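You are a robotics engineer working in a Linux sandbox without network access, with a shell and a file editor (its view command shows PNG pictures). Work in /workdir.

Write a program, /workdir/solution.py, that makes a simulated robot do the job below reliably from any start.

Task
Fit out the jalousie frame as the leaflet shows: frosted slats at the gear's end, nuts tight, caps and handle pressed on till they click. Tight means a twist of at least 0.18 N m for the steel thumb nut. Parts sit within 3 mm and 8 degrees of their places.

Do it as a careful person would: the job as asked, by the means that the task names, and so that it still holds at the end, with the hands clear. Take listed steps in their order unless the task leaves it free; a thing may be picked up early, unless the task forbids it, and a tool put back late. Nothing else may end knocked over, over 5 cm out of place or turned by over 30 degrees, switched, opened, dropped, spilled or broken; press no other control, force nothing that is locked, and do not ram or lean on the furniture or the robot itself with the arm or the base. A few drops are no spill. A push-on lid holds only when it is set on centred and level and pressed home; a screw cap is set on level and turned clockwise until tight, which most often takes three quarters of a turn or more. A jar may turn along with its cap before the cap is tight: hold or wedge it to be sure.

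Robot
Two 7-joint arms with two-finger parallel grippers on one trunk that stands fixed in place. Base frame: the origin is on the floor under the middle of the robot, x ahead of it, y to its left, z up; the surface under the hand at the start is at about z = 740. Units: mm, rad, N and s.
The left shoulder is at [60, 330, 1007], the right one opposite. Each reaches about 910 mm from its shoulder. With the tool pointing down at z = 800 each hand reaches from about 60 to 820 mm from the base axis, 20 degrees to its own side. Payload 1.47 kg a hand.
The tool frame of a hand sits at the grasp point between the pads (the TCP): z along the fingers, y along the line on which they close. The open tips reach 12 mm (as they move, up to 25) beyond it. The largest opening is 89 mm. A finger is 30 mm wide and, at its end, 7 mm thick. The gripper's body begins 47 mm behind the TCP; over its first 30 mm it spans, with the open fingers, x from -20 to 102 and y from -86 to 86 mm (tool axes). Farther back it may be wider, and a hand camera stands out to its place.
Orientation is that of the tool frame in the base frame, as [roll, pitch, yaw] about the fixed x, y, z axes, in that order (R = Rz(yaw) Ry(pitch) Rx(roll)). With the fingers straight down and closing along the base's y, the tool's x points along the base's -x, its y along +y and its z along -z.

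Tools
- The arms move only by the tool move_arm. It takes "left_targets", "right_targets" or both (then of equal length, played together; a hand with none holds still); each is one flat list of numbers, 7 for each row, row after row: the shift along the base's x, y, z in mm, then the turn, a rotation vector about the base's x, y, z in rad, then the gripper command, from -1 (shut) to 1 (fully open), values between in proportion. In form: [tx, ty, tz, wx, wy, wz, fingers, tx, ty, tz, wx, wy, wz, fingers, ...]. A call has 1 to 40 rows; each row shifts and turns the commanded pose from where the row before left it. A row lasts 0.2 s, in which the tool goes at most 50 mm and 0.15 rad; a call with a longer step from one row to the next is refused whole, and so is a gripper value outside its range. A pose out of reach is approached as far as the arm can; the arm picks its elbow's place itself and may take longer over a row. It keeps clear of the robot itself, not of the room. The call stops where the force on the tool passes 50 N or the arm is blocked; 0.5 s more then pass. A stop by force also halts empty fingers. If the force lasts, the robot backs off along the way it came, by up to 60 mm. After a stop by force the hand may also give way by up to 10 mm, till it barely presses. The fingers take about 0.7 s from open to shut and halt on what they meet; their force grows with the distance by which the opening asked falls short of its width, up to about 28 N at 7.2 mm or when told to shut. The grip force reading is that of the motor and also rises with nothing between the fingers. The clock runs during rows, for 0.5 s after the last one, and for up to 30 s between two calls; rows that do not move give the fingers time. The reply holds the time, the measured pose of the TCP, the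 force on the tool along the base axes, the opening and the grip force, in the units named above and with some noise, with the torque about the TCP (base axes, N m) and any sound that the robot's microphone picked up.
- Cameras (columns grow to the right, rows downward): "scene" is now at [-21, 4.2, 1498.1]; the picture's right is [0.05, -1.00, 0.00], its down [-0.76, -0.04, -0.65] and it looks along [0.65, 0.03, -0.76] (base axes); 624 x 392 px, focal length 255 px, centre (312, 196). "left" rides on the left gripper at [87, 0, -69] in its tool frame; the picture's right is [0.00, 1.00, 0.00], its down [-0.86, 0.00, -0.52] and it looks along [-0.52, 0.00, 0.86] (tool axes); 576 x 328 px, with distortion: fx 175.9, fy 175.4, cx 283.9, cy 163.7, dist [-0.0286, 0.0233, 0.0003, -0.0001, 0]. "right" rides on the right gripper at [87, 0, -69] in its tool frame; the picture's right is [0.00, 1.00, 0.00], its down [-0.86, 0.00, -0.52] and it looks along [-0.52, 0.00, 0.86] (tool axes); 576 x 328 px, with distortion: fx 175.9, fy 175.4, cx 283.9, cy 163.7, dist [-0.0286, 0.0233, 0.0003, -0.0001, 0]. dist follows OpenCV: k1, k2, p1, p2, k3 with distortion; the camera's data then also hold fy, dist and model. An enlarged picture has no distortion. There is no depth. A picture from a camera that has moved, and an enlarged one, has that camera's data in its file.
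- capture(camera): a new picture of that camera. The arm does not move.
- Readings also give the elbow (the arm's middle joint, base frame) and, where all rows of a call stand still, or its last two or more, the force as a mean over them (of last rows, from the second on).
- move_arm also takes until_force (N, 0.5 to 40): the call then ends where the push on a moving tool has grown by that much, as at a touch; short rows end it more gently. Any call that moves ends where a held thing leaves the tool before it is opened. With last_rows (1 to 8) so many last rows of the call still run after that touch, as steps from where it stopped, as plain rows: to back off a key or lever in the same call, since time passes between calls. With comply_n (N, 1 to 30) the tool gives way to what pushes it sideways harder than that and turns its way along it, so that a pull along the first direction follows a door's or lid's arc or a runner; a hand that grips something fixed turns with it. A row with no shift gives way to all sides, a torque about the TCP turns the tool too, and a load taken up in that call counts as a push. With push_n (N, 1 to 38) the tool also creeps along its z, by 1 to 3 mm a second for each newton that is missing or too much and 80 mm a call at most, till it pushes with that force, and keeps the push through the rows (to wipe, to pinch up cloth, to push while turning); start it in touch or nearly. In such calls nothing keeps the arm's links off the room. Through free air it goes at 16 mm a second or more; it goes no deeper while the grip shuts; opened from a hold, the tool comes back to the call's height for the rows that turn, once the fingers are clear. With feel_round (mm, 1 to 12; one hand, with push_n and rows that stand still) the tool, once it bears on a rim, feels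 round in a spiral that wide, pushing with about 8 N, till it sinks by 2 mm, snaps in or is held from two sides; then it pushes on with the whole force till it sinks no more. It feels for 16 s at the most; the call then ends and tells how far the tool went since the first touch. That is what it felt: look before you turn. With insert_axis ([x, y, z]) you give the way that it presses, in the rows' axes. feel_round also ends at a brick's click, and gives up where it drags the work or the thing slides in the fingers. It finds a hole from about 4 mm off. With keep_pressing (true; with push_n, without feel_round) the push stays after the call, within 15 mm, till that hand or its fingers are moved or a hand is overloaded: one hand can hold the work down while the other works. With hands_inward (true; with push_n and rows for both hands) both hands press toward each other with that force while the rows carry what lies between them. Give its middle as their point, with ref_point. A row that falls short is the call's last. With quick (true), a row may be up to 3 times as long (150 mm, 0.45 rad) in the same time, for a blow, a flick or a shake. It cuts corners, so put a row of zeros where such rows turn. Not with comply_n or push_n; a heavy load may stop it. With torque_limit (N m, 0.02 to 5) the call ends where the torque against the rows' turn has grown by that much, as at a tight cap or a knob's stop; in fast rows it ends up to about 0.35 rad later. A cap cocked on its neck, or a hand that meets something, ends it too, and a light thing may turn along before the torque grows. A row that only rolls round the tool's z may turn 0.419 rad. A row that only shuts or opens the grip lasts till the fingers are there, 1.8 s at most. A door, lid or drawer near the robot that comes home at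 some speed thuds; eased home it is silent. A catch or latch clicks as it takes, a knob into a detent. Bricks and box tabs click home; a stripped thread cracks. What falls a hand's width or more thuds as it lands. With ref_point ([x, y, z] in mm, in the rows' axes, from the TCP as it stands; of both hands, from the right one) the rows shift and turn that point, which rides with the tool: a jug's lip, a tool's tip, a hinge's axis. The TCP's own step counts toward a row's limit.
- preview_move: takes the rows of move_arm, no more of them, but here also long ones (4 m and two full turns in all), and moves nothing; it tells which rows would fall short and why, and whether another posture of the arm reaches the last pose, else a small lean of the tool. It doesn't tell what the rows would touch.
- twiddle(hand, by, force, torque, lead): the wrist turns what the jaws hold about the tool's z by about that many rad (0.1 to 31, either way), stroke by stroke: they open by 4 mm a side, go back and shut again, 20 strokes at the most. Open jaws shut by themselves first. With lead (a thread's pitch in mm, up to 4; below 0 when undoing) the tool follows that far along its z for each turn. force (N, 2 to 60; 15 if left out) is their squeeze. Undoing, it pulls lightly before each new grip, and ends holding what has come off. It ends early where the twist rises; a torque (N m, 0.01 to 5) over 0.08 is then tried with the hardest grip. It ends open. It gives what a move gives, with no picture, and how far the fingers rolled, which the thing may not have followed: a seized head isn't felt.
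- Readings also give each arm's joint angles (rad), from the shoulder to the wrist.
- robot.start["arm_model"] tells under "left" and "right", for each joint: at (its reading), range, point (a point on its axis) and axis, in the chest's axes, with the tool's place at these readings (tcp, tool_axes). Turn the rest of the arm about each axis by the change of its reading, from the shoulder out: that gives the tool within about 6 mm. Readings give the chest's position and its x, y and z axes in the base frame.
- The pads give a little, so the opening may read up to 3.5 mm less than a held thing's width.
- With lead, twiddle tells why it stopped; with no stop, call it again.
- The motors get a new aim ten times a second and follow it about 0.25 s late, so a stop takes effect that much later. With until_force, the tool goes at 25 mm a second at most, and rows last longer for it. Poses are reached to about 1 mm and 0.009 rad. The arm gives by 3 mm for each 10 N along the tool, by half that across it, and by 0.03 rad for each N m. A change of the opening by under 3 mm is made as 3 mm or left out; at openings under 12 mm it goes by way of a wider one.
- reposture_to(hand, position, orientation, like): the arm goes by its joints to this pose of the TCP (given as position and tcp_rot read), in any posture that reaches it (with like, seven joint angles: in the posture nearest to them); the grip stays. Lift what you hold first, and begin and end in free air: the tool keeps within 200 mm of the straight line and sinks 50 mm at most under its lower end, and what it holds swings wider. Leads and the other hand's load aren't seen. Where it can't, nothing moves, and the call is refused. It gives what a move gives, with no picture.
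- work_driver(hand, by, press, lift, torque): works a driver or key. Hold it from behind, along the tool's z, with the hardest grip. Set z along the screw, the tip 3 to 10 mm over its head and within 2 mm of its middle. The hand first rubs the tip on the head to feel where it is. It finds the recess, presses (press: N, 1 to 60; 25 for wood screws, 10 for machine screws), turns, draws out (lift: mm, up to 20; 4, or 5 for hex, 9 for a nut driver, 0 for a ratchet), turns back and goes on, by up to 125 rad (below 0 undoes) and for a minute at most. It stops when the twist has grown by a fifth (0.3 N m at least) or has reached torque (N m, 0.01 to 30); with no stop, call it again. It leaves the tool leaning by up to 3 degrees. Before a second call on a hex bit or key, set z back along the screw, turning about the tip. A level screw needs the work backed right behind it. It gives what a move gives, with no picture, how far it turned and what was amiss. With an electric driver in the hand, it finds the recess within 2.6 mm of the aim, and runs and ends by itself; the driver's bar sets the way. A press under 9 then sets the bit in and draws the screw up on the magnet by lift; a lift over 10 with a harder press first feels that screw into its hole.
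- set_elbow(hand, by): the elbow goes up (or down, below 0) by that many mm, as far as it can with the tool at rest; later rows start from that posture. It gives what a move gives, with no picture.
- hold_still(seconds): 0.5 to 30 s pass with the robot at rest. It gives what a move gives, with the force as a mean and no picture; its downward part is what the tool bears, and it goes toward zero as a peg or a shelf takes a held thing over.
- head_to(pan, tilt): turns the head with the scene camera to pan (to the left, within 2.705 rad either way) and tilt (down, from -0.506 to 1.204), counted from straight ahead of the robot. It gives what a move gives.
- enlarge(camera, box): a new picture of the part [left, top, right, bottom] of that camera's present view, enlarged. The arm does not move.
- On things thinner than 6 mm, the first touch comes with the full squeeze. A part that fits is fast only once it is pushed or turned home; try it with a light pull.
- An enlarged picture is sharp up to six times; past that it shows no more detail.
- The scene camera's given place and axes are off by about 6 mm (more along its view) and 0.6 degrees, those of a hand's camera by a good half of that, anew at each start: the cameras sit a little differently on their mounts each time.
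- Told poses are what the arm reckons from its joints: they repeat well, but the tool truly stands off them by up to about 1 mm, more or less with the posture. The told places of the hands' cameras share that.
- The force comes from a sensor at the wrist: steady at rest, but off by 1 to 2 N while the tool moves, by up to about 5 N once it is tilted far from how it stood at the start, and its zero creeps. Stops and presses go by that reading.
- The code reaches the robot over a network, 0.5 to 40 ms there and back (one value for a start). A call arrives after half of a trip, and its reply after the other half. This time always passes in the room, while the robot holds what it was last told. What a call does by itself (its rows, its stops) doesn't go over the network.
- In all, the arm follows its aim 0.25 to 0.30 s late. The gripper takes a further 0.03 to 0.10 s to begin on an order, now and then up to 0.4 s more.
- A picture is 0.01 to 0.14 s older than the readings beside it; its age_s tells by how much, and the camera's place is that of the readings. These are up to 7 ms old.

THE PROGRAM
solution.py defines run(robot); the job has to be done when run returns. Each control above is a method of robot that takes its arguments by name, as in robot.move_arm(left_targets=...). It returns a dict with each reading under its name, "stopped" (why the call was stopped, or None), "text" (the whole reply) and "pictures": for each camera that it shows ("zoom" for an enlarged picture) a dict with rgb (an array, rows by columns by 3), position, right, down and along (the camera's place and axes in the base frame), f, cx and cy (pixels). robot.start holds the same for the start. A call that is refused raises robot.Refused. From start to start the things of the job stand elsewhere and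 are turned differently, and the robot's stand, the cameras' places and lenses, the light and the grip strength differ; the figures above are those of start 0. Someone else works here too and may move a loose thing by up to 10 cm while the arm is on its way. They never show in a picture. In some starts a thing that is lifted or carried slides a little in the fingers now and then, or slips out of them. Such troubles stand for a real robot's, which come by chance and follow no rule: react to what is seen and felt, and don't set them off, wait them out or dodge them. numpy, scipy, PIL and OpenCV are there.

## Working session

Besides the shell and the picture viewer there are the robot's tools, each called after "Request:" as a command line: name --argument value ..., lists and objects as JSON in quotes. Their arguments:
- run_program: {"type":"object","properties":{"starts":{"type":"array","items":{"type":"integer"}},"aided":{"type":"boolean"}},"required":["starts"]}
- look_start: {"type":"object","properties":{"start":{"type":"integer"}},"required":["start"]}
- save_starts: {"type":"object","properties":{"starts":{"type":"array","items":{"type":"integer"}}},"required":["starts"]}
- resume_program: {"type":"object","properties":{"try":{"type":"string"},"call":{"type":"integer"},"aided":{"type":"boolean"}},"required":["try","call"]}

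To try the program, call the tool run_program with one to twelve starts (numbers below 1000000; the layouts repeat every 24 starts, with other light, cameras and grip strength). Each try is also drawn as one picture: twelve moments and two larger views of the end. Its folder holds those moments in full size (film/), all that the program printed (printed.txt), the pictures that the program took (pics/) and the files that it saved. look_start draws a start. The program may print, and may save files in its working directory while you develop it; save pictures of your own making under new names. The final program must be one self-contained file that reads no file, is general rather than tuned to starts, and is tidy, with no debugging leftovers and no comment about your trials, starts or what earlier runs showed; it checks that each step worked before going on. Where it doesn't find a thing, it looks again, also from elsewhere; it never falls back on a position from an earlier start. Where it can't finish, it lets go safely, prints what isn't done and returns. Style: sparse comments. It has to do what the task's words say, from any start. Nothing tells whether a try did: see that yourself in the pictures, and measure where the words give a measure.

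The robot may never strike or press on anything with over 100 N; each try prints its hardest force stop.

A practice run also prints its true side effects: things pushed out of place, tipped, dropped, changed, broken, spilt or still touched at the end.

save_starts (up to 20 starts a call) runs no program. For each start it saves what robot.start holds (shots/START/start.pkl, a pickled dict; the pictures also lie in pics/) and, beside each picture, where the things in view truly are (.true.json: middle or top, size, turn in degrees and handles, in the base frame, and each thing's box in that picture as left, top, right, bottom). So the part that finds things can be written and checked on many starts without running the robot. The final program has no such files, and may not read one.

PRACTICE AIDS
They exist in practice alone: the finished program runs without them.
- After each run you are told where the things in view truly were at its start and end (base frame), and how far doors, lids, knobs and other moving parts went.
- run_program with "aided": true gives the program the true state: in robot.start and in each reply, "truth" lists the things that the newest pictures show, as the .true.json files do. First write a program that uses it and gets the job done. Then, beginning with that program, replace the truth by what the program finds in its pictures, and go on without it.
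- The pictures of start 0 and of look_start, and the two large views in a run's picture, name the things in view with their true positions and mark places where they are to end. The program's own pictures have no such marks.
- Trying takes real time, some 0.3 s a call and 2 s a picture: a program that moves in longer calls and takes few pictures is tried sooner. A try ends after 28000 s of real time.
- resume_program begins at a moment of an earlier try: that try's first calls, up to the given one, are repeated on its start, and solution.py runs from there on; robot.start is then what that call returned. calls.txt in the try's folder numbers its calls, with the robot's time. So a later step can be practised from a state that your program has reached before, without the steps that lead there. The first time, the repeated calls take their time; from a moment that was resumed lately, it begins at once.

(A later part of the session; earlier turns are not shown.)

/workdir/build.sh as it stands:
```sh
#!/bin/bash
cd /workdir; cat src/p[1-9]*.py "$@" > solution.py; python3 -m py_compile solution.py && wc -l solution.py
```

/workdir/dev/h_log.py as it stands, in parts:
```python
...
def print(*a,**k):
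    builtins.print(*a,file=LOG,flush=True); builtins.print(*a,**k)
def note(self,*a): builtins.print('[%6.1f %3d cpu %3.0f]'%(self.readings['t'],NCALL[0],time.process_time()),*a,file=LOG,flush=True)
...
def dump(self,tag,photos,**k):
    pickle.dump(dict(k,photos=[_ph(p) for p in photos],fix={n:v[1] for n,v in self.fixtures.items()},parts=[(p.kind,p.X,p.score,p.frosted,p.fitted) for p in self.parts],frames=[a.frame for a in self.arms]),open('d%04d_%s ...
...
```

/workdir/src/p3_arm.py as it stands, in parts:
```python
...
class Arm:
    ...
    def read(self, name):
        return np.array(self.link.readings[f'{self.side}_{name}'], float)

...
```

```bash
cd /workdir && cat src/p6_job.py
```

```text
# The job

# Heights over the table: of a part's middle when it is home, and of the top of what takes it.
SEATS = {'slat': 51.3, 'bar': 44.5, 'cap': 58, 'spindle': 36, 'housing': 33.5, 'nut': 41.3, 'handle': 65}
MOUTHS = {'slat': 72, 'bar': 62, 'cap': 62, 'spindle': 20, 'housing': 64, 'nut': 40, 'handle': 64}
LYING = {'cap': 90, 'nut': 76, 'spindle': 90, 'handle': 112}
# The tilts and rolls at which an overturned part, once let go, falls the better way.
TOPPLING = {'cap': [(105, 0), (115, 0), (122, 0)], 'nut': [(95, 0), (105, 0), (115, 0)], 'handle': [(125, 0), (140, 0)],
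            'housing': [(15, 0), (25, 0), (30, 90), (45, 90), (58, 90), (68, 90)], 'bar': [(48, 0), (54, 0)]}
# Where a slat is passed from hand to hand.
OFFERED = pose([430, 0, 960], turn(-np.pi / 4 * EX) @ turn(-np.pi / 2 * EZ))
CLICKING = ('cap', 'handle')
THREAD, TIGHT, PRESS, HEAVY = 6.0, 0.3, 44, 4.2


class Job(Scene):
    def __init__(self, robot):
        super().__init__(robot)
        self.rack_pulled = False

    def take(self, arm, part, grasp, pick):
        """Grips a part, after a last look from just above."""
        points, up = self.obstacles(part), upward(pick.T) / upward(pick.T)[2]
        for height in part.top - TABLE - headroom(pick.T, grasp.width) + np.arange(30, 110, 8):
            hover = raised(arm, moved(pick.T, height * (up - EZ)), pick.T[2, 3] + height)
            if gap(hand_shape(round(arm.width)), hover, points) > 5:
                break
        self.travel(arm, hover, pick.q)
        photo, others = arm.photo(part.place, 0.85 * SPANS[part.kind]), self.solids(part)
        X = refine(part.shape, part.X, [photo], [2, 2, 0.2], [0.005, 0.005, 0.03], (3, 2, 1.5, 1, 1), others)
        score = agreement(part.shape, X, [photo], others)
        self.dump('hover', [photo], near=part.X, X=X, kind=part.kind, score=score)
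        self.note('hover', round(score, 2), X[:3, 3] - part.place, rotvec(X[:3, :3] @ part.X[:3, :3].T) / DEG)
        if score < 0.58 * part.score * 0.7 ** part.misses and photo.shows(part.points, others).mean() > 0.3:
            raise Trouble(f'the {part.kind} has moved')
        T, part.X = X @ inverse(part.X) @ pick.T, X
        arm.open_to(grasp.width + pick.slack)
        arm.tare = arm.force[2]
        stopped = arm.line(moved(T, (height - 24) * up), 12) or arm.line(T, 3, until_force=4)
        self.note('descent', stopped, arm.X[:3, 3] - T[:3, 3]) if stopped else None
        if not stopped or norm(arm.X[:3, 3] - T[:3, 3]) < 2.5:
            arm.open_to(0)
            self.note('grip', arm.width, grasp.width, arm.X[:3, 3] - T[:3, 3], arm.force)
            if -5 < arm.width - grasp.width < min(1 + grasp.width / 15, 3) and arm.width > 2.5:
                arm.part, arm.grasp, arm.pick, arm.gripped = part, grasp, pick, min(arm.width, grasp.width)
                arm.hold = moved(inverse(grasp.tool), (T[:3, 3] - arm.X[:3, 3]) @ T[:3, :3] * [1, 0, 1])
                pick.T = arm.X
                return
            arm.open_to(grasp.width + pick.slack)
        arm.line(hover, 10)
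        raise Trouble(f'the {part.kind} was missed')

    def lift(self, arm):
        part, top = arm.part, arm.aim[2, 3] + 75
        part.fast, part.turned, part.handled = False, 0, part.handled + 1
        stopped = arm.shift(32 * upward(arm.aim) if part.slotted else 15 * EZ, 5)
        self.link.call('hold_still', seconds=0.5)
        self.note('load', round(arm.tare - arm.force[2], 1))
        if stopped or arm.tare - arm.force[2] > HEAVY or arm.line(raised(arm, arm.aim, top), 12):
            raise Trouble(f'the {part.kind} does not come free')
        part.lost = False

    def release(self, arm, slack):
        arm.part.X, arm.part = arm.X @ arm.hold, None
        arm.open_to(arm.grasp.width + slack)
        arm.shift(-22 * arm.aim[:3, 2], 8)
        arm.line(raised(arm, arm.aim, arm.aim[2, 3] + 38), 15)

    def view(self, arm, kind, place):
        """A picture of a part at the hand. A slat shows its face only to the scene camera."""
        return self.overview(place, 420) if kind == 'slat' else arm.photo(place, SPANS[kind])

    def check_hold(self, arm):
        """Sees how the part really lies in the fingers. Returns the picture."""
        part, slat = arm.part, arm.part.kind == 'slat'
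        photo = self.view(arm, part.kind, (arm.X @ arm.hold)[:3, 3] - 15 * EZ)
        T, others = arm.X, self.solids(part)
        X = moved(T @ arm.hold, self.frame_error(arm, photo) * slat)
        pads = out_of(X, arm.grasp.middle)
        level = np.c_[np.cross(T[:3, 1], upward(T)), T[:3, 1], upward(T)]
        twists = (0, *np.outer((-1, 1), (0.04, 0.08, 0.12, 0.17, 0.22, 0.28)).ravel()) if slat else (0, -0.15, 0.15)
        slides = list(itertools.product((0,), (0, 4, 9, 15, 21), twists))
        tried = []
        for along, sag, twist in slides + [(along, 0, 0) for along in (-12, -8, -4, 4, 8, 12)]:
            Q = turn(T[:3, 1] * twist)
            Y = pose(pads + Q @ (X[:3, 3] - pads) + level @ [along, 0, -sag], Q @ X[:3, :3])
            Y = refine(part.shape, Y, [photo], [1, 0.7, 2], [0.015, 0.06, 0.015], (4, 3, 2, 1.5, 1, 1), others, axes=level)
            tried.append((merit(part.kind, Y, [photo], others) - 0.04 * bool(along or sag or twist), Y))
        score, Y = best_first(tried)[0]
        shift, twist = Y[:3, 3] - X[:3, 3], rotvec(Y[:3, :3] @ X[:3, :3].T) @ T[:3, 1]
        self.note('held', round(score, 2), shift, round(twist / DEG, 1), arm.width)
        self.dump('held', [photo], T=T, X=X, Y=Y, kind=part.kind, score=score)
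        twist *= abs(twist) > (0.7 if slat else 3) * DEG
        if slat:
            shift = level @ (shift @ level * [abs(shift @ level[:, 0]) > 2.2, 0, abs(shift[2]) > 2.2])
        if score > 0.3:
            arm.hold = inverse(T) @ pose((T @ arm.hold)[:3, 3] + shift, turn(T[:3, 1] * twist) @ X[:3, :3])
        return photo

    def frame_error(self, arm, photo):
        """How far the frame seems to lie from where this arm reckons it."""
        others = [(part.shape, arm.X @ arm.hold if part is arm.part else part.X) for part in self.parts]
        play = 2 if photo.lens is self.lens else 0.7
        F = refine(FRAME, arm.frame, [photo], [play, play, 0.1], [1e-4, 1e-4, 0.001], (3, 2.5, 2, 1.5, 1, 1), others)
        return (F[:3, 3] - arm.frame[:3, 3]) * [1, 1, 0]

    def insert(self, arm, place):
        """Lowers the held part into its seat by feel."""
        kind, goal = arm.part.kind, place.T @ inverse(arm.grasp.tool)
        up, entry = goal[:3, 2], TABLE + MOUTHS[kind] - lowest(kind, goal)
        hover = raised(arm, place.T, place.T[2, 3] + entry + 22)
        self.travel(arm, hover, place.q)
        for _ in range(3):
            photo = self.check_hold(arm)
            error = self.frame_error(arm, arm.photo(goal[:3, 3], SPANS[kind]) if kind == 'slat' else photo)
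            G = moved(goal, error)
            T = G @ inverse(arm.hold)
            left = lambda: ((arm.X @ arm.hold)[:3, 3] - G[:3, 3]) @ up
            enough = entry - 5 if kind in CLICKING else THREAD + 2.5 if kind == 'nut' else 3
            arm.line(moved(T, (entry + 3) * up), 5, wait=1)
            for stage in range(5):
                if stage in (2, 4):
                    arm.rows([np.zeros(6)] * 2, push_n=8, feel_round=3, insert_axis=(-up).tolist())
                else:
                    arm.shift(-(left() + 4) * up, 2 if left() > 20 else 1.2, until_force=4 if stage == 0 else 8)
                self.note('down', stage, error, (arm.X @ arm.hold)[:3, 3] - G[:3, 3], arm.force, arm.width)
                if left() < enough:
                    return
            arm.shift((entry + 4 - left()) * up, 4)
            arm.line(hover, 6)
        raise Trouble(f'the {kind} does not go in')

    def tighten(self, arm):
        """Runs the held nut down. One that binds early is cocked, and is undone again."""
        nut = arm.part
        for _ in range(4):
            reply = self.link.call('twiddle', hand=arm.side, by=15, force=15, torque=TIGHT, lead=1.0)
            nut.turned += reply['fingers rolled']
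            self.note('twiddle', nut.turned, arm.X[:3, 3], reply['stopped'])
            if reply['stopped']:
                break
        if 'torque' in (reply['stopped'] or ''):
            nut.fast = (arm.X @ arm.hold)[2, 3] < TABLE + SEATS['nut'] + THREAD / 2 + 1
            if not nut.fast:
                self.link.call('twiddle', hand=arm.side, by=-min(nut.turned + 4, 31), force=30, lead=-1.0)
        arm.aim = arm.X

    def poise(self, arm, part, shunned=()):
        """Holds the shut fingertips over a part, not in a pose that has failed. Returns the pose that touches it."""
        top = np.r_[part.place[:2], part.points[norm((part.points - part.place)[:, :2]) < 30, 2].max()]
        leans = [(pointing(yaw * DEG, lean * DEG), min(lean * 1.3, 13))
                 for yaw in range(0, 360, 15) for lean in range(0, 56, 5)]
        T = np.array([pose(top - R @ [-side, 0, tip_reach(0)], R) for R, side in leans])
        costs = 3 * strain(arm, T, 0) + sum(5 * (T[:, :3, 0] @ U[:3, 0] > 0.8) for U in shunned)
        push = Planner(self.obstacles(part)).cheapest(arm, costs, T, 0, (2,))
        if not push:
            raise Trouble(f'there is no way to reach the {part.kind}')
        arm.open_to(0)
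        self.travel(arm, raised(arm, push.T, push.T[2, 3] + 32), push.q)
        arm.line(moved(push.T, 8 * EZ), 12, wait=3)
        self.note('press', push.T[:3, 2], push.T[:3, 0], arm.stretch(push.T))
        return push.T

    def press(self, arm, part, shunned):
        T = self.poise(arm, part, shunned)
        part.fast = arm.bear_down(PRESS, T[2, 3] - 9)
        arm.line(moved(T, 12 * EZ), 5)
        arm.line(raised(arm, arm.aim, arm.aim[2, 3] + 40), 20)
        arm.open_to(50)
        return T

    def nudge(self, arm, part):
        """Drags a part that can't be gripped toward free room, with the fingertips on its top."""
        points = self.obstacles(part)
        points, inward = points[points[:, 2] > lowest(part.kind, part.X) + 2], unit(arm.shoulder - part.place)
        room = lambda way: sum(min(gap(part.shape, moved(part.X, d * way), points), d) for d in (6, 12, 20, 30))
        way = max(around(EZ, 16), key=lambda way: room(way) + 4 * way @ inward)
        self.poise(arm, part)
        arm.shift(-20 * EZ, 1, until_force=4)
        start = arm.X[:3, 3]
        arm.shift(30 * way, 2, until_force=12)
        self.note('nudge', way, arm.X[:3, 3] - start, arm.force)
        part.X, part.handled = moved(part.X, 0.7 * (arm.X[:3, 3] - start)), part.handled + 1
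        arm.line(raised(arm, arm.aim, arm.aim[2, 3] + 60), 10)

    def inspect(self, arm, part, G):
        """Sees where a part is that should be at G."""
        if norm(arm.X[:3, 3] - G[:3, 3]) < 170:
            photo, others = self.view(arm, part.kind, G[:3, 3]), self.solids(part)
            error, play = self.frame_error(arm, photo), [0.15, 0.15 + (part.kind == 'slat'), 2]
            fits = [refine(part.shape, moved(G, error + rise * EZ), [photo], play, [0.01, 0.01, 0.03], (2, 1.5, 1, 1),
                           others) for rise in (0, 3, 6, 10)]
            score, X = best_first([(merit(part.kind, X, [photo], others), moved(X, -error)) for X in fits])[0]
            self.dump('check', [photo], G=G, X=X, kind=part.kind, score=score)
            self.note('check', round(score, 2), X[:3, 3] - G[:3, 3], rotvec(X[:3, :3] @ G[:3, :3].T) / DEG)
            if score > SURE and abs(X[2, 3] - G[2, 3]) < (4 if part.kind in CLICKING and not part.fast else 2.2):
                part.X = X
                return
        self.examine(arm, part)

    def secure(self, arm, part, G):
        """Checks a part at its seat and presses it on if it is to click. Tells whether it is home."""
        pressed = []
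        while True:
            self.inspect(arm, part, G)
            aside, rise, twist = part.off(G)
            if aside > 2.9 or rise > 7 or twist > 6 * DEG:
                return False
            if part.kind not in CLICKING or part.fast or len(pressed) == 3:
                return rise < 2.8 and (part.fast or part.kind not in CLICKING + ('nut',))
            pressed.append(self.press(arm, part, pressed))

    def set_down(self, arm, place):
        goal = place.T @ inverse(arm.grasp.tool)
        self.travel(arm, raised(arm, place.T, place.T[2, 3] + 40), place.q)
        self.check_hold(arm)
        T = goal @ inverse(arm.hold)
        arm.line(moved(T, 6 * EZ), 10, wait=1)
        arm.line(moved(T, -5 * EZ), 1, until_force=2.5)
        self.note('set down', arm.X[:3, 3] - T[:3, 3])
        self.release(arm, place.slack)

    def patch(self, part, arms):
        """A free spot on the table within easy reach of the arms."""
        points, room = self.obstacles(part)[:, :2], 150 if part.kind in LONG else 100
        spots = [out_of(self.frame, np.array([x, y, 0]))[:2]
                 for x in range(-300, 0, 20) for y in range(-560, 400, 20) if x < -180 or abs(y) > 200]
        effort = lambda p: max(abs(norm(p - arm.shoulder[:2]) - 520) + abs(p[1] - arm.shoulder[1]) / 4 for arm in arms)
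        return max(spots, key=lambda p: min(norm(points - p).min(), room) - effort(p) / 5)

    def rests(self, planner, part, mover, fitter, goals):
        """Lists of goals (cost, pose) on the table from which the fitter can go on, the best list first."""
        kind, patch = part.kind, self.patch(part, self.arms if part.kind == 'slat' else (mover, fitter))

        def turned(tilt, roll=0):
            span = 360 if tilt % 180 else 1 if kind in ROUND else 180
            return [(0, laid(kind, patch, turn(yaw * DEG * EZ) @ tilted(tilt, roll), TABLE)) for yaw in range(0, span, 30)]

        def onward(poses, goals, steepest):
            plans = [(planner.plan(fitter, Part(kind, X), goals, steepest), X) for _, X in poses]
            return [(found[0], X) for found, X in plans if found]

        if goals and kind != 'slat':
            if kind != 'spindle' or part.tilt < 0.3:
                yield turned(0) if kind in ROUND else onward(turned(0), goals, STEEPEST[kind])
            if kind == 'nut':
                yield onward(turned(LYING[kind]), turned(0), 180)
            elif kind in LYING:
                yield onward(turned(LYING[kind]), goals, STEEPEST[kind])
            if kind in TOPPLING and part.tilt > (0.7 if kind in STEADY else 2.4):
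                yield [(rank, X) for rank, way in enumerate(TOPPLING[kind]) for _, X in turned(*way)]
        if not part.slotted and (not goals or norm(patch - part.place[:2]) > 60):
            yield turned(*min(RESTING[kind][kind == 'slat':], key=lambda rest: abs(rest[0] * DEG - part.tilt)))

    def choose(self, part, fitter, mover, goals):
        """An arm, its plan that takes the part to a goal or else nearer to that, and whether it does the first."""
        planner = Planner(self.obstacles(part))
        found = goals and mover is fitter and planner.plan(fitter, part, goals, STEEPEST[part.kind])
        if found:
            return fitter, found, True
        # One of the skews lines a lying part up with the frame.
        heading = np.arctan2(*(part.X[:3, 2] @ self.frame[:3, :3])[1::-1]) / DEG
        choices = [(0,)] + [np.arange(-30, 46, 15) - heading % 15] * (part.kind not in LONG)
        for arm in (mover, self.other(mover)):
            for rests in filter(None, self.rests(planner, part, arm, fitter, goals)):
                for skews in choices:
                    found = planner.plan(arm, part, rests, skews=skews)
                    if found:
                        return arm, found, False
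        return mover, None, False

    def pull_rack(self, arm, slats):
        """Draws the rack a little nearer by its nearest slat."""
        slat = min(slats, key=lambda part: norm(part.place - arm.shoulder))
        self.examine(arm, slat)
        found = Planner(self.obstacles(slat)).plan(arm, slat, [(0, slat.X)], 20)
        if self.rack_pulled or not found:
            raise Trouble('a slat is out of reach')
        self.take(arm, slat, *found[1:3])
        self.rack_pulled, before = True, arm.X[:3, 3]
        arm.shift(38 * slat.X[:3, 0] * np.sign(into(slat.X, arm.shoulder)[0]), 2, until_force=25)
        shift = (arm.X[:3, 3] - before) * [0.9, 0.9, 0]
        self.note('pulled', shift, arm.force)
        self.fixtures['rack'] = RACK, moved(self.fixtures['rack'][1], shift)
        for part in slats:
            part.X = moved(part.X, shift)
        self.release(arm, found[2].slack)

    def offer(self, slat, goals):
        """Has the right hand hold a fallen slat up by its edges. Returns the left hand's plan for it, or None."""
        found = Planner(self.obstacles(slat)).plan(self.right, slat, [(0, OFFERED)])
        if found:
            _, grasp, pick, place = found
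            self.note('offer', grasp.middle, grasp.width, pick.T[:3, 2], place.T[:3, 0])
            self.park(self.left)
            self.take(self.right, slat, grasp, pick)
            self.lift(self.right)
            self.travel(self.right, place.T, place.q)
            X = self.right.X @ self.right.hold
            slat.X = X @ pose(R=turn(np.pi * EX * (X[2, 2] < 0)))
            self.waiting = [(shape, moved(Y, margin * EX)) for shape, Y in self.right.bulk() for margin in (-20, 20)]
            found = Planner(self.obstacles(slat)).plan(self.left, slat, goals, STEEPEST['slat'])
            if not found:
                raise Trouble('the slat cannot be handed over')
        return found

    def advance(self, arm, part, goals):
        """Takes a part to its seat, or else lays it ready for that. With no goals it is only cleared away."""
        kind, mover = part.kind, self.nearer(part, arm)
        self.examine(mover, part)
        mover, found, final = self.choose(part, arm, mover, goals)
        offered = kind == 'slat' and goals and not final and not part.slotted and self.offer(part, goals)
        if offered:
            found, final, mover = offered, True, arm
        if not found:
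            return self.make_room(mover, part, goals)
        cost, grasp, pick, place = found
        self.note('plan', kind, mover.side, 'final' if final else 'stage', 'cost %.1f leans %.0f/%.0f w %d slack %d/%d' % (cost, angle(pick.T[:3, 2], -EZ) / DEG, angle(place.T[:3, 2], -EZ) / DEG, grasp.width, pick.slack, place.slack), into(grasp.tool, grasp.middle), grasp.middle, place.T[:3, 3], place.T[:3, 2])
        if not offered:
            self.park(self.other(mover))
        self.take(mover, part, grasp, pick)
        if not final:
            self.lift(mover)
            return self.set_down(mover, place)
        aside, rise, _ = part.off(goals[0][1])
        if offered:
            self.waiting = []
            self.release(self.right, 10)
            self.park(self.right)
            self.insert(arm, place)
        # A light pull tells whether a part on its seat has already taken hold.
        elif aside < 3 and kind in CLICKING + ('nut',) and not part.fast and arm.shift(4 * EZ, 0.5, until_force=4):
            part.fast = kind in CLICKING
        else:
            self.lift(arm)
            clicks = self.link.clicks
            self.insert(arm, place)
            part.fast = kind in CLICKING and self.link.clicks > clicks
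        if kind == 'nut':
            self.tighten(arm)
        self.release(arm, place.slack)

    def make_room(self, arm, part, goals):
        loose = [p for p in self.parts if not p.fitted and p.slotted == part.slotted]
        crowd = [p for p in loose if p is not part and gap(p.shape, p.X, part.points, 90) < 90]
        if part.slotted:
            self.pull_rack(arm, loose)
        elif crowd and goals and not part.lost:
            self.advance(arm, min(crowd, key=lambda p: gap(p.shape, p.X, part.points, 90)), None)
        else:
            self.nudge(arm, part)

    def recover(self):
        """Frees the hands after a mishap. What is still held goes back to where it was taken."""
        self.waiting = []
        for arm in self.arms:
            arm.aim, arm.gripped, part = arm.X, 0, arm.part
            if part:
                if arm.width > 2.5 and free_room(arm, arm.joints, self.obstacles(part)) > 8:
                    with contextlib.suppress(Trouble):
                        self.travel(arm, raised(arm, arm.pick.T, arm.pick.T[2, 3] + 65), arm.pick.q)
                        arm.line(moved(arm.pick.T, 50 * EZ), 5)
                    arm.shift((TABLE - lowest(part.kind, arm.X @ arm.hold) - 3) * EZ, 2, until_force=4)
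                fell, carried = arm.width < 2.5, norm(arm.X[:3, 3] - arm.pick.T[:3, 3]) > 30
                self.release(arm, 8)
                if fell:
                    part.X = laid(part.kind, part.place, part.X[:3, :3], self.heights(part.points).max())
                if fell and carried:
                    self.dropped.add(part.kind)
                    part.lost = part.kind in LONG

    def fetch(self, kind, frosted, G):
        """The loose part to use for the seat G."""
        for _ in range(2):
            if self.lacks(kind):
                self.search()
            loose = [p for p in self.parts if p.kind == kind and p.frosted == frosted and not p.fitted]
            if loose:
                return min(loose, key=lambda p: norm(p.place - G[:3, 3]) + 300 * p.tilt + 999 * (p.score < SURE))
            self.doubts.clear()
            self.parts = [p for p in self.parts if p.fitted or p.kind != kind]
        raise Trouble(f'the {kind} is nowhere to be seen')

    def fit(self, arm, kind, x, y):
        G = arm.frame @ pose([x, y, SEATS[kind]], turn((kind == 'handle') * np.pi / 2 * EZ))
        goals, part = [(0, G)], None
        if kind == 'slat':
            # At the edge of reach a slat may go in leaning.
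            mouth = moved(G, (TABLE + MOUTHS[kind] - 6 - G[2, 3]) * EZ)
            goals += [(3 + a, mouth @ pose(R=turn(-a * DEG * EY)) @ pose([0, 0, 27.5])) for a in (2, 4, 6, 8)]
        for _ in range(24):
            if part not in self.parts:
                part = self.fetch(kind, kind == 'slat' and x < 0, G)
            strays = [p for p in self.parts if p is not part and not p.fitted and p.misses < 3 and (
                gap(FINE[kind], G, p.points) < 10 or (np.abs(into(self.frame, p.place)[:2]) < [140, 160]).all())]
            busy = (strays + [part])[0]
            try:
                if strays:
                    self.advance(self.right, busy, None)
                elif part.off(G)[0] < 15 and self.secure(arm, part, G):
                    part.X, part.fitted = G, True
                    return
                else:
                    self.advance(arm, part, goals)
            except Trouble as trouble:
                print(f'Trying again: {trouble}.')
                busy.misses += 1
                self.recover()
                if busy.misses % 2 == 0 or busy not in self.parts:
                    self.search()
        raise Trouble(f'the {kind} could not be fitted')


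def run(robot):
    job = Job(robot)
    left, right = job.arms
    steps = [(left, 'slat', x, 0) for x in ROWS]
    steps += [(arm, 'bar', 0, arm.sign * PIN_Y) for arm in (right, left)]
    steps += [(arm, 'cap', x, arm.sign * PIN_Y) for arm in (right, left) for x in (90, -90)]
    steps += [(right, kind, GEAR[0] + x, GEAR[1])
              for kind, x in (('spindle', 0), ('housing', 0), ('nut', STUD_X), ('nut', -STUD_X), ('handle', 0))]
    try:
        job.get_bearings()
        job.search()
        while steps:
            job.note('=====', steps[0][0].side, *steps[0][1:])
            job.fit(*steps[0])
            steps.pop(0)
        print('The jalousie is fitted out.')
    except Trouble as trouble:
        print(f'Stopped: {trouble}. Not done: {", ".join(step[1] for step in steps)}.')
    with contextlib.suppress(Trouble):
        job.recover()
    for arm in job.arms:
        with contextlib.suppress(Trouble):
            job.park(arm)
```

```bash
cd /workdir && cat > dev/strip.py <<'E'
import ast,glob,sys
src=''.join(open(f).read() for f in sorted(glob.glob('/workdir/src/p[1-9]*.py')))
tree=ast.parse(src); drop=set()
def isdbg(n):
    if isinstance(n,ast.IfExp): n=n.body
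    return isinstance(n,ast.Call) and isinstance(n.func,ast.Attribute) and n.func.attr in('note','dump')
for n in ast.walk(tree):
    if isinstance(n,ast.Expr) and isdbg(n.value): drop|=set(range(n.lineno,n.end_lineno+1))
out=''.join(l for i,l in enumerate(src.splitlines(True),1) if i not in drop)
ast.parse(out)
assert '.note(' not in out and '.dump(' not in out
open(sys.argv[1],'w').write(out); print(len(out.splitlines()),'lines; longest',max(map(len,out.splitlines())))
E
python3 dev/strip.py /tmp/clean.py; python3 -m pyflakes /tmp/clean.py 2>&1 | head; awk 'length>120{print FILENAME":"FNR": "length}' /tmp/clean.py | wc -l; cp -r src dev/src_026; ./build.sh dev/h_log.py
```

```text
1960 lines; longest 123
python3.13: No module named pyflakes
6
2014 solution.py
```

Request:
run_program --starts '[83,86,87,89,90,91]'

```text
start 83: the program ran to its end; ended at 2797 s after 1289 calls; force stops 0; side effects: none; picture: runs/028_start83/film.png
truly, at the start (base frame, mm): frosted glass slat middle [607.0, 386.0, 789.0], turned -71.0 degrees; frosted glass slat middle [702.0, 419.0, 789.0], turned -71.0 degrees; green glass slat middle [560.0, 370.0, 789.0], turned -71.0 degrees; green glass slat middle [654.0, 403.0, 789.0], turned -71.0 degrees; link bar middle [680.0, -201.0, 760.0], turned -85.0 degrees; link bar middle [684.0, -253.0, 760.0], turned -85.0 degrees; worm spindle middle [884.0, -432.0, 768.0], turned -123.0 degrees; gear housing middle [698.0, -490.0, 753.0], turned 36.0 degrees; keeper cap middle [611.0, -311.0, 758.0], turned -85.0 degrees; keeper cap middle [471.0, -200.0, 749.0], turned 110.0 degrees; keeper cap middle [622.0, -366.0, 758.0], turned -133.0 degrees; keeper cap middle [411.0, -303.0, 749.0], turned -156.0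 degrees; steel thumb nut middle [654.0, -307.0, 765.0], turned -85.0 degrees; steel thumb nut middle [658.0, -357.0, 765.0], turned -85.0 degrees; tee handle middle [716.0, -366.0, 759.0], turned -4.0 degrees
truly, at the end (base frame, mm): frosted glass slat middle [565.0, 75.0, 791.0], turned -90.0 degrees; frosted glass slat middle [625.0, 75.0, 791.0], turned -90.0 degrees; green glass slat middle [686.0, 75.0, 791.0], turned -90.0 degrees; green glass slat middle [746.0, 74.0, 791.0], turned 90.0 degrees; link bar middle [656.0, -71.0, 784.0], turned -90.0 degrees; link bar middle [656.0, 220.0, 784.0], turned 90.0 degrees; worm spindle middle [570.0, -125.0, 776.0], turned -93.0 degrees; gear housing middle [570.0, -126.0, 773.0], turned 90.0 degrees; keeper cap middle [745.0, 220.0, 798.0], turned -84.0 degrees; keeper cap middle [745.0, -70.0, 798.0], turned 94.0 degrees; keeper cap middle [565.0, 220.0, 798.0], turned -147.0 degrees; keeper cap middle [565.0, -70.0, 798.0], turned -126.0 degrees; steel thumb nut middle [610.0, -125.0, 781.0], turned -99.0 degrees; steel thumb nut middle [530.0, -125.0, 781.0], turned -116.0 degrees; tee handle middle [576.0, -491.0, 756.0], turned 32.0 degrees
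Trying again: the slat does not go in.
Trying again: the handle was missed.
Trying again: the handle was missed.
Trying again: the handle has slipped.
Trying again: the handle is not where it was.
Stopped: the handle is nowhere to be seen. Not done: handle.

start 86: the program ran to its end; ended at 1823 s after 935 calls; force stops 0; side effects: none; picture: runs/028_start86/film.png
truly, at the start (base frame, mm): frosted glass slat middle [686.0, 441.0, 789.0], turned -112.0 degrees; frosted glass slat middle [778.0, 404.0, 789.0], turned -112.0 degrees; green glass slat middle [639.0, 459.0, 789.0], turned -112.0 degrees; green glass slat middle [732.0, 422.0, 789.0], turned -112.0 degrees; link bar middle [685.0, -217.0, 760.0], turned -90.0 degrees; link bar middle [685.0, -269.0, 760.0], turned -90.0 degrees; worm spindle middle [493.0, -192.0, 768.0], turned -71.0 degrees; gear housing middle [849.0, -266.0, 753.0], turned -26.0 degrees; keeper cap middle [607.0, -320.0, 758.0], turned -90.0 degrees; keeper cap middle [421.0, -313.0, 749.0], turned 98.0 degrees; keeper cap middle [594.0, -479.0, 749.0], turned 125.0 degrees; keeper cap middle [505.0, -353.0, 749.0], turned 133.0 degrees; steel thumb nut middle [650.0, -320.0, 765.0], turned -90.0 degrees; steel thumb nut middle [667.0, -502.0, 751.0], turned -132.0 degrees; tee handle middle [725.0, -406.0, 752.0], turned -59.0 degrees
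truly, at the end (base frame, mm): frosted glass slat middle [565.0, 75.0, 791.0], turned 90.0 degrees; frosted glass slat middle [625.0, 75.0, 791.0], turned -90.0 degrees; green glass slat middle [745.0, 76.0, 792.0], turned -90.0 degrees; green glass slat middle [685.0, 75.0, 791.0], turned 90.0 degrees; link bar middle [655.0, -70.0, 784.0], turned -90.0 degrees; link bar middle [656.0, 220.0, 784.0], turned 90.0 degrees; worm spindle middle [570.0, -125.0, 776.0], turned 4.0 degrees; gear housing middle [571.0, -125.0, 773.0], turned -90.0 degrees; keeper cap middle [745.0, 220.0, 798.0], turned 16.0 degrees; keeper cap middle [565.0, 220.0, 798.0], turned 69.0 degrees; keeper cap middle [745.0, -70.0, 798.0], turned 137.0 degrees; keeper cap middle [565.0, -70.0, 798.0], turned 22.0 degrees; steel thumb nut middle [610.0, -125.0, 781.0], turned -159.0 degrees; steel thumb nut middle [530.0, -125.0, 781.0], turned -119.0 degrees; tee handle middle [570.0, -125.0, 806.0], turned 90.0 degrees
Trying again: the cap was missed.
Trying again: the cap is not where it was.
Trying again: the cap has slipped.
Trying again: the cap is not where it was.
Trying again: the nut has slipped.
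The jalousie is fitted out.

start 87: the program ran to its end; ended at 1582 s after 787 calls; force stops 0; side effects: none; picture: runs/028_start87/film.png
truly, at the start (base frame, mm): frosted glass slat middle [603.0, 482.0, 789.0], turned -97.0 degrees; frosted glass slat middle [702.0, 471.0, 789.0], turned -97.0 degrees; green glass slat middle [553.0, 488.0, 789.0], turned -97.0 degrees; green glass slat middle [652.0, 476.0, 789.0], turned -97.0 degrees; link bar middle [685.0, -167.0, 760.0], turned -90.0 degrees; link bar middle [685.0, -219.0, 760.0], turned -90.0 degrees; worm spindle middle [680.0, -74.0, 768.0], turned 157.0 degrees; gear housing middle [909.0, -195.0, 753.0], turned -164.0 degrees; keeper cap middle [607.0, -270.0, 758.0], turned -90.0 degrees; keeper cap middle [480.0, -233.0, 749.0], turned -74.0 degrees; keeper cap middle [566.0, -331.0, 758.0], turned -168.0 degrees; keeper cap middle [476.0, -287.0, 749.0], turned 53.0 degrees; steel thumb nut middle [650.0, -270.0, 765.0], turned -90.0 degrees; steel thumb nut middle [708.0, -345.0, 758.0], turned -83.0 degrees; tee handle middle [875.0, -333.0, 750.0], turned 132.0 degrees
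truly, at the end (base frame, mm): frosted glass slat middle [564.0, 124.0, 791.0], turned 90.0 degrees; frosted glass slat middle [625.0, 125.0, 791.0], turned 90.0 degrees; green glass slat middle [745.0, 125.0, 791.0], turned -90.0 degrees; green glass slat middle [685.0, 125.0, 792.0], turned 90.0 degrees; link bar middle [656.0, -20.0, 784.0], turned -90.0 degrees; link bar middle [656.0, 270.0, 784.0], turned 90.0 degrees; worm spindle middle [570.0, -75.0, 776.0], turned -84.0 degrees; gear housing middle [571.0, -75.0, 773.0], turned 90.0 degrees; keeper cap middle [565.0, 270.0, 798.0], turned -30.0 degrees; keeper cap middle [745.0, -20.0, 798.0], turned -74.0 degrees; keeper cap middle [745.0, 270.0, 798.0], turned -107.0 degrees; keeper cap middle [565.0, -20.0, 798.0], turned 113.0 degrees; steel thumb nut middle [610.0, -75.0, 781.0], turned -24.0 degrees; steel thumb nut middle [530.0, -75.0, 781.0], turned 113.0 degrees; tee handle middle [570.0, -75.0, 806.0], turned 90.0 degrees
The jalousie is fitted out.

start 89: the program ran to its end; ended at 1666 s after 866 calls; force stops 0; side effects: none; picture: runs/028_start89/film.png
truly, at the start (base frame, mm): frosted glass slat middle [603.0, 509.0, 789.0], turned -117.0 degrees; frosted glass slat middle [691.0, 463.0, 789.0], turned -117.0 degrees; green glass slat middle [558.0, 532.0, 789.0], turned -117.0 degrees; green glass slat middle [647.0, 486.0, 789.0], turned -117.0 degrees; link bar middle [702.0, -105.0, 760.0], turned -90.0 degrees; link bar middle [702.0, -157.0, 760.0], turned -90.0 degrees; worm spindle middle [435.0, -237.0, 768.0], turned 124.0 degrees; gear housing middle [882.0, -361.0, 753.0], turned -123.0 degrees; keeper cap middle [623.0, -208.0, 758.0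], turned -90.0 degrees; keeper cap middle [556.0, -181.0, 747.0], turned -96.0 degrees; keeper cap middle [504.0, -225.0, 749.0], turned -152.0 degrees; keeper cap middle [487.0, -359.0, 749.0], turned -13.0 degrees; steel thumb nut middle [666.0, -208.0, 765.0], turned -90.0 degrees; steel thumb nut middle [649.0, -335.0, 751.0], turned -154.0 degrees; tee handle middle [774.0, -223.0, 759.0], turned -165.0 degrees; fittings board middle [702.0, -183.0, 751.0], turned -90.0 degrees
truly, at the end (base frame, mm): frosted glass slat middle [624.0, 175.0, 791.0], turned 90.0 degrees; frosted glass slat middle [564.0, 174.0, 791.0], turned 90.0 degrees; green glass slat middle [745.0, 174.0, 791.0], turned -90.0 degrees; green glass slat middle [685.0, 175.0, 791.0], turned 90.0 degrees; link bar middle [656.0, 30.0, 784.0], turned -90.0 degrees; link bar middle [654.0, 320.0, 784.0], turned 90.0 degrees; worm spindle middle [570.0, -25.0, 776.0], turned 168.0 degrees; gear housing middle [570.0, -25.0, 773.0], turned -91.0 degrees; keeper cap middle [565.0, 320.0, 798.0], turned -62.0 degrees; keeper cap middle [745.0, 320.0, 798.0], turned -68.0 degrees; keeper cap middle [745.0, 30.0, 798.0], turned -122.0 degrees; keeper cap middle [565.0, 30.0, 798.0], turned 76.0 degrees; steel thumb nut middle [610.0, -25.0, 781.0], turned -147.0 degrees; steel thumb nut middle [530.0, -25.0, 781.0], turned -76.0 degrees; tee handle middle [570.0, -25.0, 806.0], turned 90.0 degrees
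Trying again: the bar has slipped.
Trying again: the housing has slipped.
Trying again: the handle has slipped.
The jalousie is fitted out.

start 90: the program ran to its end; ended at 1542 s after 793 calls; force stops 0; side effects: none; picture: runs/028_start90/film.png
truly, at the start (base frame, mm): frosted glass slat middle [641.0, 384.0, 789.0], turned -73.0 degrees; frosted glass slat middle [737.0, 413.0, 789.0], turned -73.0 degrees; green glass slat middle [593.0, 370.0, 789.0], turned -73.0 degrees; green glass slat middle [689.0, 399.0, 789.0], turned -73.0 degrees; link bar middle [685.0, -217.0, 760.0], turned -90.0 degrees; link bar middle [685.0, -269.0, 760.0], turned -90.0 degrees; worm spindle middle [860.0, -451.0, 768.0], turned 178.0 degrees; gear housing middle [745.0, -139.0, 753.0], turned -18.0 degrees; keeper cap middle [607.0, -320.0, 758.0], turned -90.0 degrees; keeper cap middle [556.0, -238.0, 758.0], turned -161.0 degrees; keeper cap middle [607.0, -370.0, 758.0], turned -90.0 degrees; keeper cap middle [471.0, -382.0, 749.0], turned 35.0 degrees; steel thumb nut middle [703.0, -338.0, 760.0], turned 145.0 degrees; steel thumb nut middle [650.0, -370.0, 765.0], turned -90.0 degrees; tee handle middle [703.0, -469.0, 750.0], turned 89.0 degrees; slat holder middle [665.0, 392.0, 761.0], turned -73.0 degrees
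truly, at the end (base frame, mm): frosted glass slat middle [566.0, 75.0, 791.0], turned -90.0 degrees; frosted glass slat middle [625.0, 75.0, 791.0], turned -90.0 degrees; green glass slat middle [685.0, 75.0, 791.0], turned -90.0 degrees; green glass slat middle [746.0, 74.0, 791.0], turned 90.0 degrees; link bar middle [655.0, -70.0, 784.0], turned -90.0 degrees; link bar middle [655.0, 220.0, 784.0], turned 90.0 degrees; worm spindle middle [570.0, -125.0, 776.0], turned -152.0 degrees; gear housing middle [571.0, -126.0, 773.0], turned -90.0 degrees; keeper cap middle [745.0, 220.0, 798.0], turned -16.0 degrees; keeper cap middle [745.0, -70.0, 798.0], turned -71.0 degrees; keeper cap middle [565.0, 220.0, 798.0], turned -29.0 degrees; keeper cap middle [565.0, -70.0, 798.0], turned 155.0 degrees; steel thumb nut middle [530.0, -125.0, 781.0], turned 21.0 degrees; steel thumb nut middle [610.0, -125.0, 781.0], turned 179.0 degrees; tee handle middle [570.0, -125.0, 806.0], turned 90.0 degrees
The jalousie is fitted out.

start 91: the program ran to its end; ended at 1681 s after 882 calls; force stops 0; side effects: none; picture: runs/028_start91/film.png
truly, at the start (base frame, mm): frosted glass slat middle [597.0, 424.0, 789.0], turned -88.0 degrees; frosted glass slat middle [697.0, 428.0, 789.0], turned -88.0 degrees; green glass slat middle [547.0, 423.0, 789.0], turned -88.0 degrees; green glass slat middle [647.0, 426.0, 789.0], turned -88.0 degrees; link bar middle [730.0, -201.0, 760.0], turned -88.0 degrees; link bar middle [732.0, -253.0, 760.0], turned -88.0 degrees; worm spindle middle [647.0, -426.0, 768.0], turned 146.0 degrees; gear housing middle [434.0, -60.0, 753.0], turned -124.0 degrees; keeper cap middle [656.0, -307.0, 758.0],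 turned -88.0 degrees; keeper cap middle [565.0, -280.0, 749.0], turned -170.0 degrees; keeper cap middle [602.0, -334.0, 758.0], turned 50.0 degrees; keeper cap middle [474.0, -241.0, 749.0], turned 112.0 degrees; steel thumb nut middle [699.0, -306.0, 765.0], turned -88.0 degrees; steel thumb nut middle [701.0, -355.0, 765.0], turned -88.0 degrees; tee handle middle [757.0, -439.0, 750.0], turned 180.0 degrees
truly, at the end (base frame, mm): frosted glass slat middle [615.0, 74.0, 791.0], turned 90.0 degrees; frosted glass slat middle [676.0, 74.0, 791.0], turned 90.0 degrees; green glass slat middle [795.0, 74.0, 791.0], turned -90.0 degrees; green glass slat middle [736.0, 74.0, 791.0], turned 90.0 degrees; link bar middle [706.0, -69.0, 784.0], turned -90.0 degrees; link bar middle [706.0, 221.0, 784.0], turned -90.0 degrees; worm spindle middle [620.0, -125.0, 776.0], turned 71.0 degrees; gear housing middle [621.0, -125.0, 773.0], turned 90.0 degrees; keeper cap middle [615.0, 220.0, 798.0], turned 17.0 degrees; keeper cap middle [795.0, -70.0, 798.0], turned -66.0 degrees; keeper cap middle [795.0, 220.0, 798.0], turned 154.0 degrees; keeper cap middle [615.0, -70.0, 798.0], turned 171.0 degrees; steel thumb nut middle [699.0, -306.0, 765.0], turned -88.0 degrees; steel thumb nut middle [701.0, -355.0, 765.0], turned -88.0 degrees; tee handle middle [757.0, -439.0, 750.0], turned 180.0 degrees
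Trying again: the cap has moved.
Trying again: the cap is not where it was.
Trying again: the housing is not where it was.
Stopped: the housing is nowhere to be seen. Not done: housing, nut, nut, handle.
```

```bash
cd /workdir; cat dev/lg.sh; ls runs | tail -8; W=190 dev/lg.sh runs/028_start83 | sed -n '/===== right handle/,$p' | head -120
```

```text
#!/bin/bash
# compact log view
grep -v identify /workdir/runs/$1/log.txt | grep -v "^      " | sed -E 's/ cpu +[0-9]+\]/]/; s/ +/ /g; s/([0-9]\.[0-9]{2})[0-9]+/\1/g' | cut -c1-${W:-170}
026_start9
027_start9
028_start83
028_start86
028_start87
028_start89
028_start90
028_start91grep: /workdir/runs/runs/028_start83/log.txt: No such file or directory
```

```bash
cd /workdir && W=190 dev/lg.sh runs/028_start91 | sed -n '/===== right housing/,$p' | head -90; grep -n "housing" runs/028_start91/log.txt | head -30
```

```text
12:[  68.5  51 cpu  38]   identify housing 0.21 0.21 [ 740.13 -376.75  762.16] 7 False False
16:[  68.5  51 cpu  40]   identify housing 0.15 0.15 [ 641.23 -381.78  762.18] 0 False False
19:[  68.5  51 cpu  42]   identify housing 0.02 0.01 [ 673.6  -254.46  769.45] 5 False True
22:[  68.5  51 cpu  44]   identify housing 0.15 0.15 [ 512.65 -264.17  753.5 ] 0 False True
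25:[  68.5  51 cpu  47]   identify housing 0.08 0.08 [ 593.9  -301.06  762.18] 0 False True
27:[  68.5  51 cpu  48]   identify housing 0.66 0.66 [434.   -59.87 753.5 ] 0 False False
54:      housing 0.66 [434.   -59.87 753.5 ] t0  
185:      housing 0.66 [434.   -59.87 753.5 ] t0  
210:[1001.5 620 cpu 197] ===== right housing -85.0 -200.0
211:[1010.8 629 cpu 200] examine housing 0.68 [433.57 -59.66 753.5 ] [-0.43  0.2   0.  ] 0.0
212:[1010.8 629 cpu 204] plan housing right final cost 1.6 leans 0/0 w 34 slack 18/11 [ 0.    0.   16.52] [0. 0. 6.] [ 619.68 -124.89  796.08] [ 0. -0. -1.]
219:[1062.0 661 cpu 208] examine housing 0.68 [ 620.56 -124.6   773.56] [ 0.07 -0.04  0.02] 0.0
220:Trying again: the housing is not where it was.
221:[1067.9 677 cpu 213]   identify housing 0.17 0.17 [ 602.45 -154.53  773.56] 0 False False
222:[1067.9 677 cpu 213]   identify housing 0.15 0.15 [ 642.35 -382.36  762.18] 2 False False
223:[1067.9 677 cpu 214]   identify housing 0.16 0.16 [638.11 -94.01 802.55] 8 False True
224:[1067.9 677 cpu 215]   identify housing 0.03 0.03 [ 747.37 -184.95  762.18] 0 False False
225:[1067.9 677 cpu 215]   identify housing 0.18 0.18 [ 689.05 -381.08  762.18] 0 False False
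226:[1067.9 677 cpu 216]   identify housing 0.17 0.17 [ 594.51 -152.33  773.56] 0 False False
227:[1067.9 677 cpu 217]   identify housing 0.06 0.06 [ 637.93 -160.02  773.56] 0 False False
228:[1067.9 677 cpu 218]   identify housing 0.23 0.23 [663.29 326.38 795.43] 6 False False
233:[1081.6 680 cpu 219]   identify housing 0.64 0.64 [ 620.53 -124.78  773.56] 0 False True
234:[1081.6 680 cpu 220]   identify housing 0.48 0.48 [ 622.25 -124.74  773.66] 6 False True
235:[1081.6 680 cpu 220]   identify housing 0.64 0.64 [ 620.53 -124.78  773.56] 0 False True
236:[1081.6 680 cpu 221]   identify housing 0.02 0.02 [693.67 -64.65 802.6 ] 8 False False
237:[1081.6 680 cpu 221]   identify housing 0.08 0.08 [609.43 -42.21 842.18] 3 False False
238:[1081.6 680 cpu 222]   identify housing 0.64 0.64 [ 620.53 -124.78  773.56] 0 False True
239:[1081.6 680 cpu 222]   identify housing 0.64 0.64 [ 620.53 -124.78  773.56] 0 False True
240:[1081.6 680 cpu 223]   identify housing 0.09 0.09 [793.33 -75.47 802.56] 0 False True
241:[1081.6 680 cpu 224]   identify housing 0.06 0.06 [608.75 -42.6  842.24] 0 False Falsegrep: /workdir/runs/runs/028_start91/log.txt: No such file or directory
```

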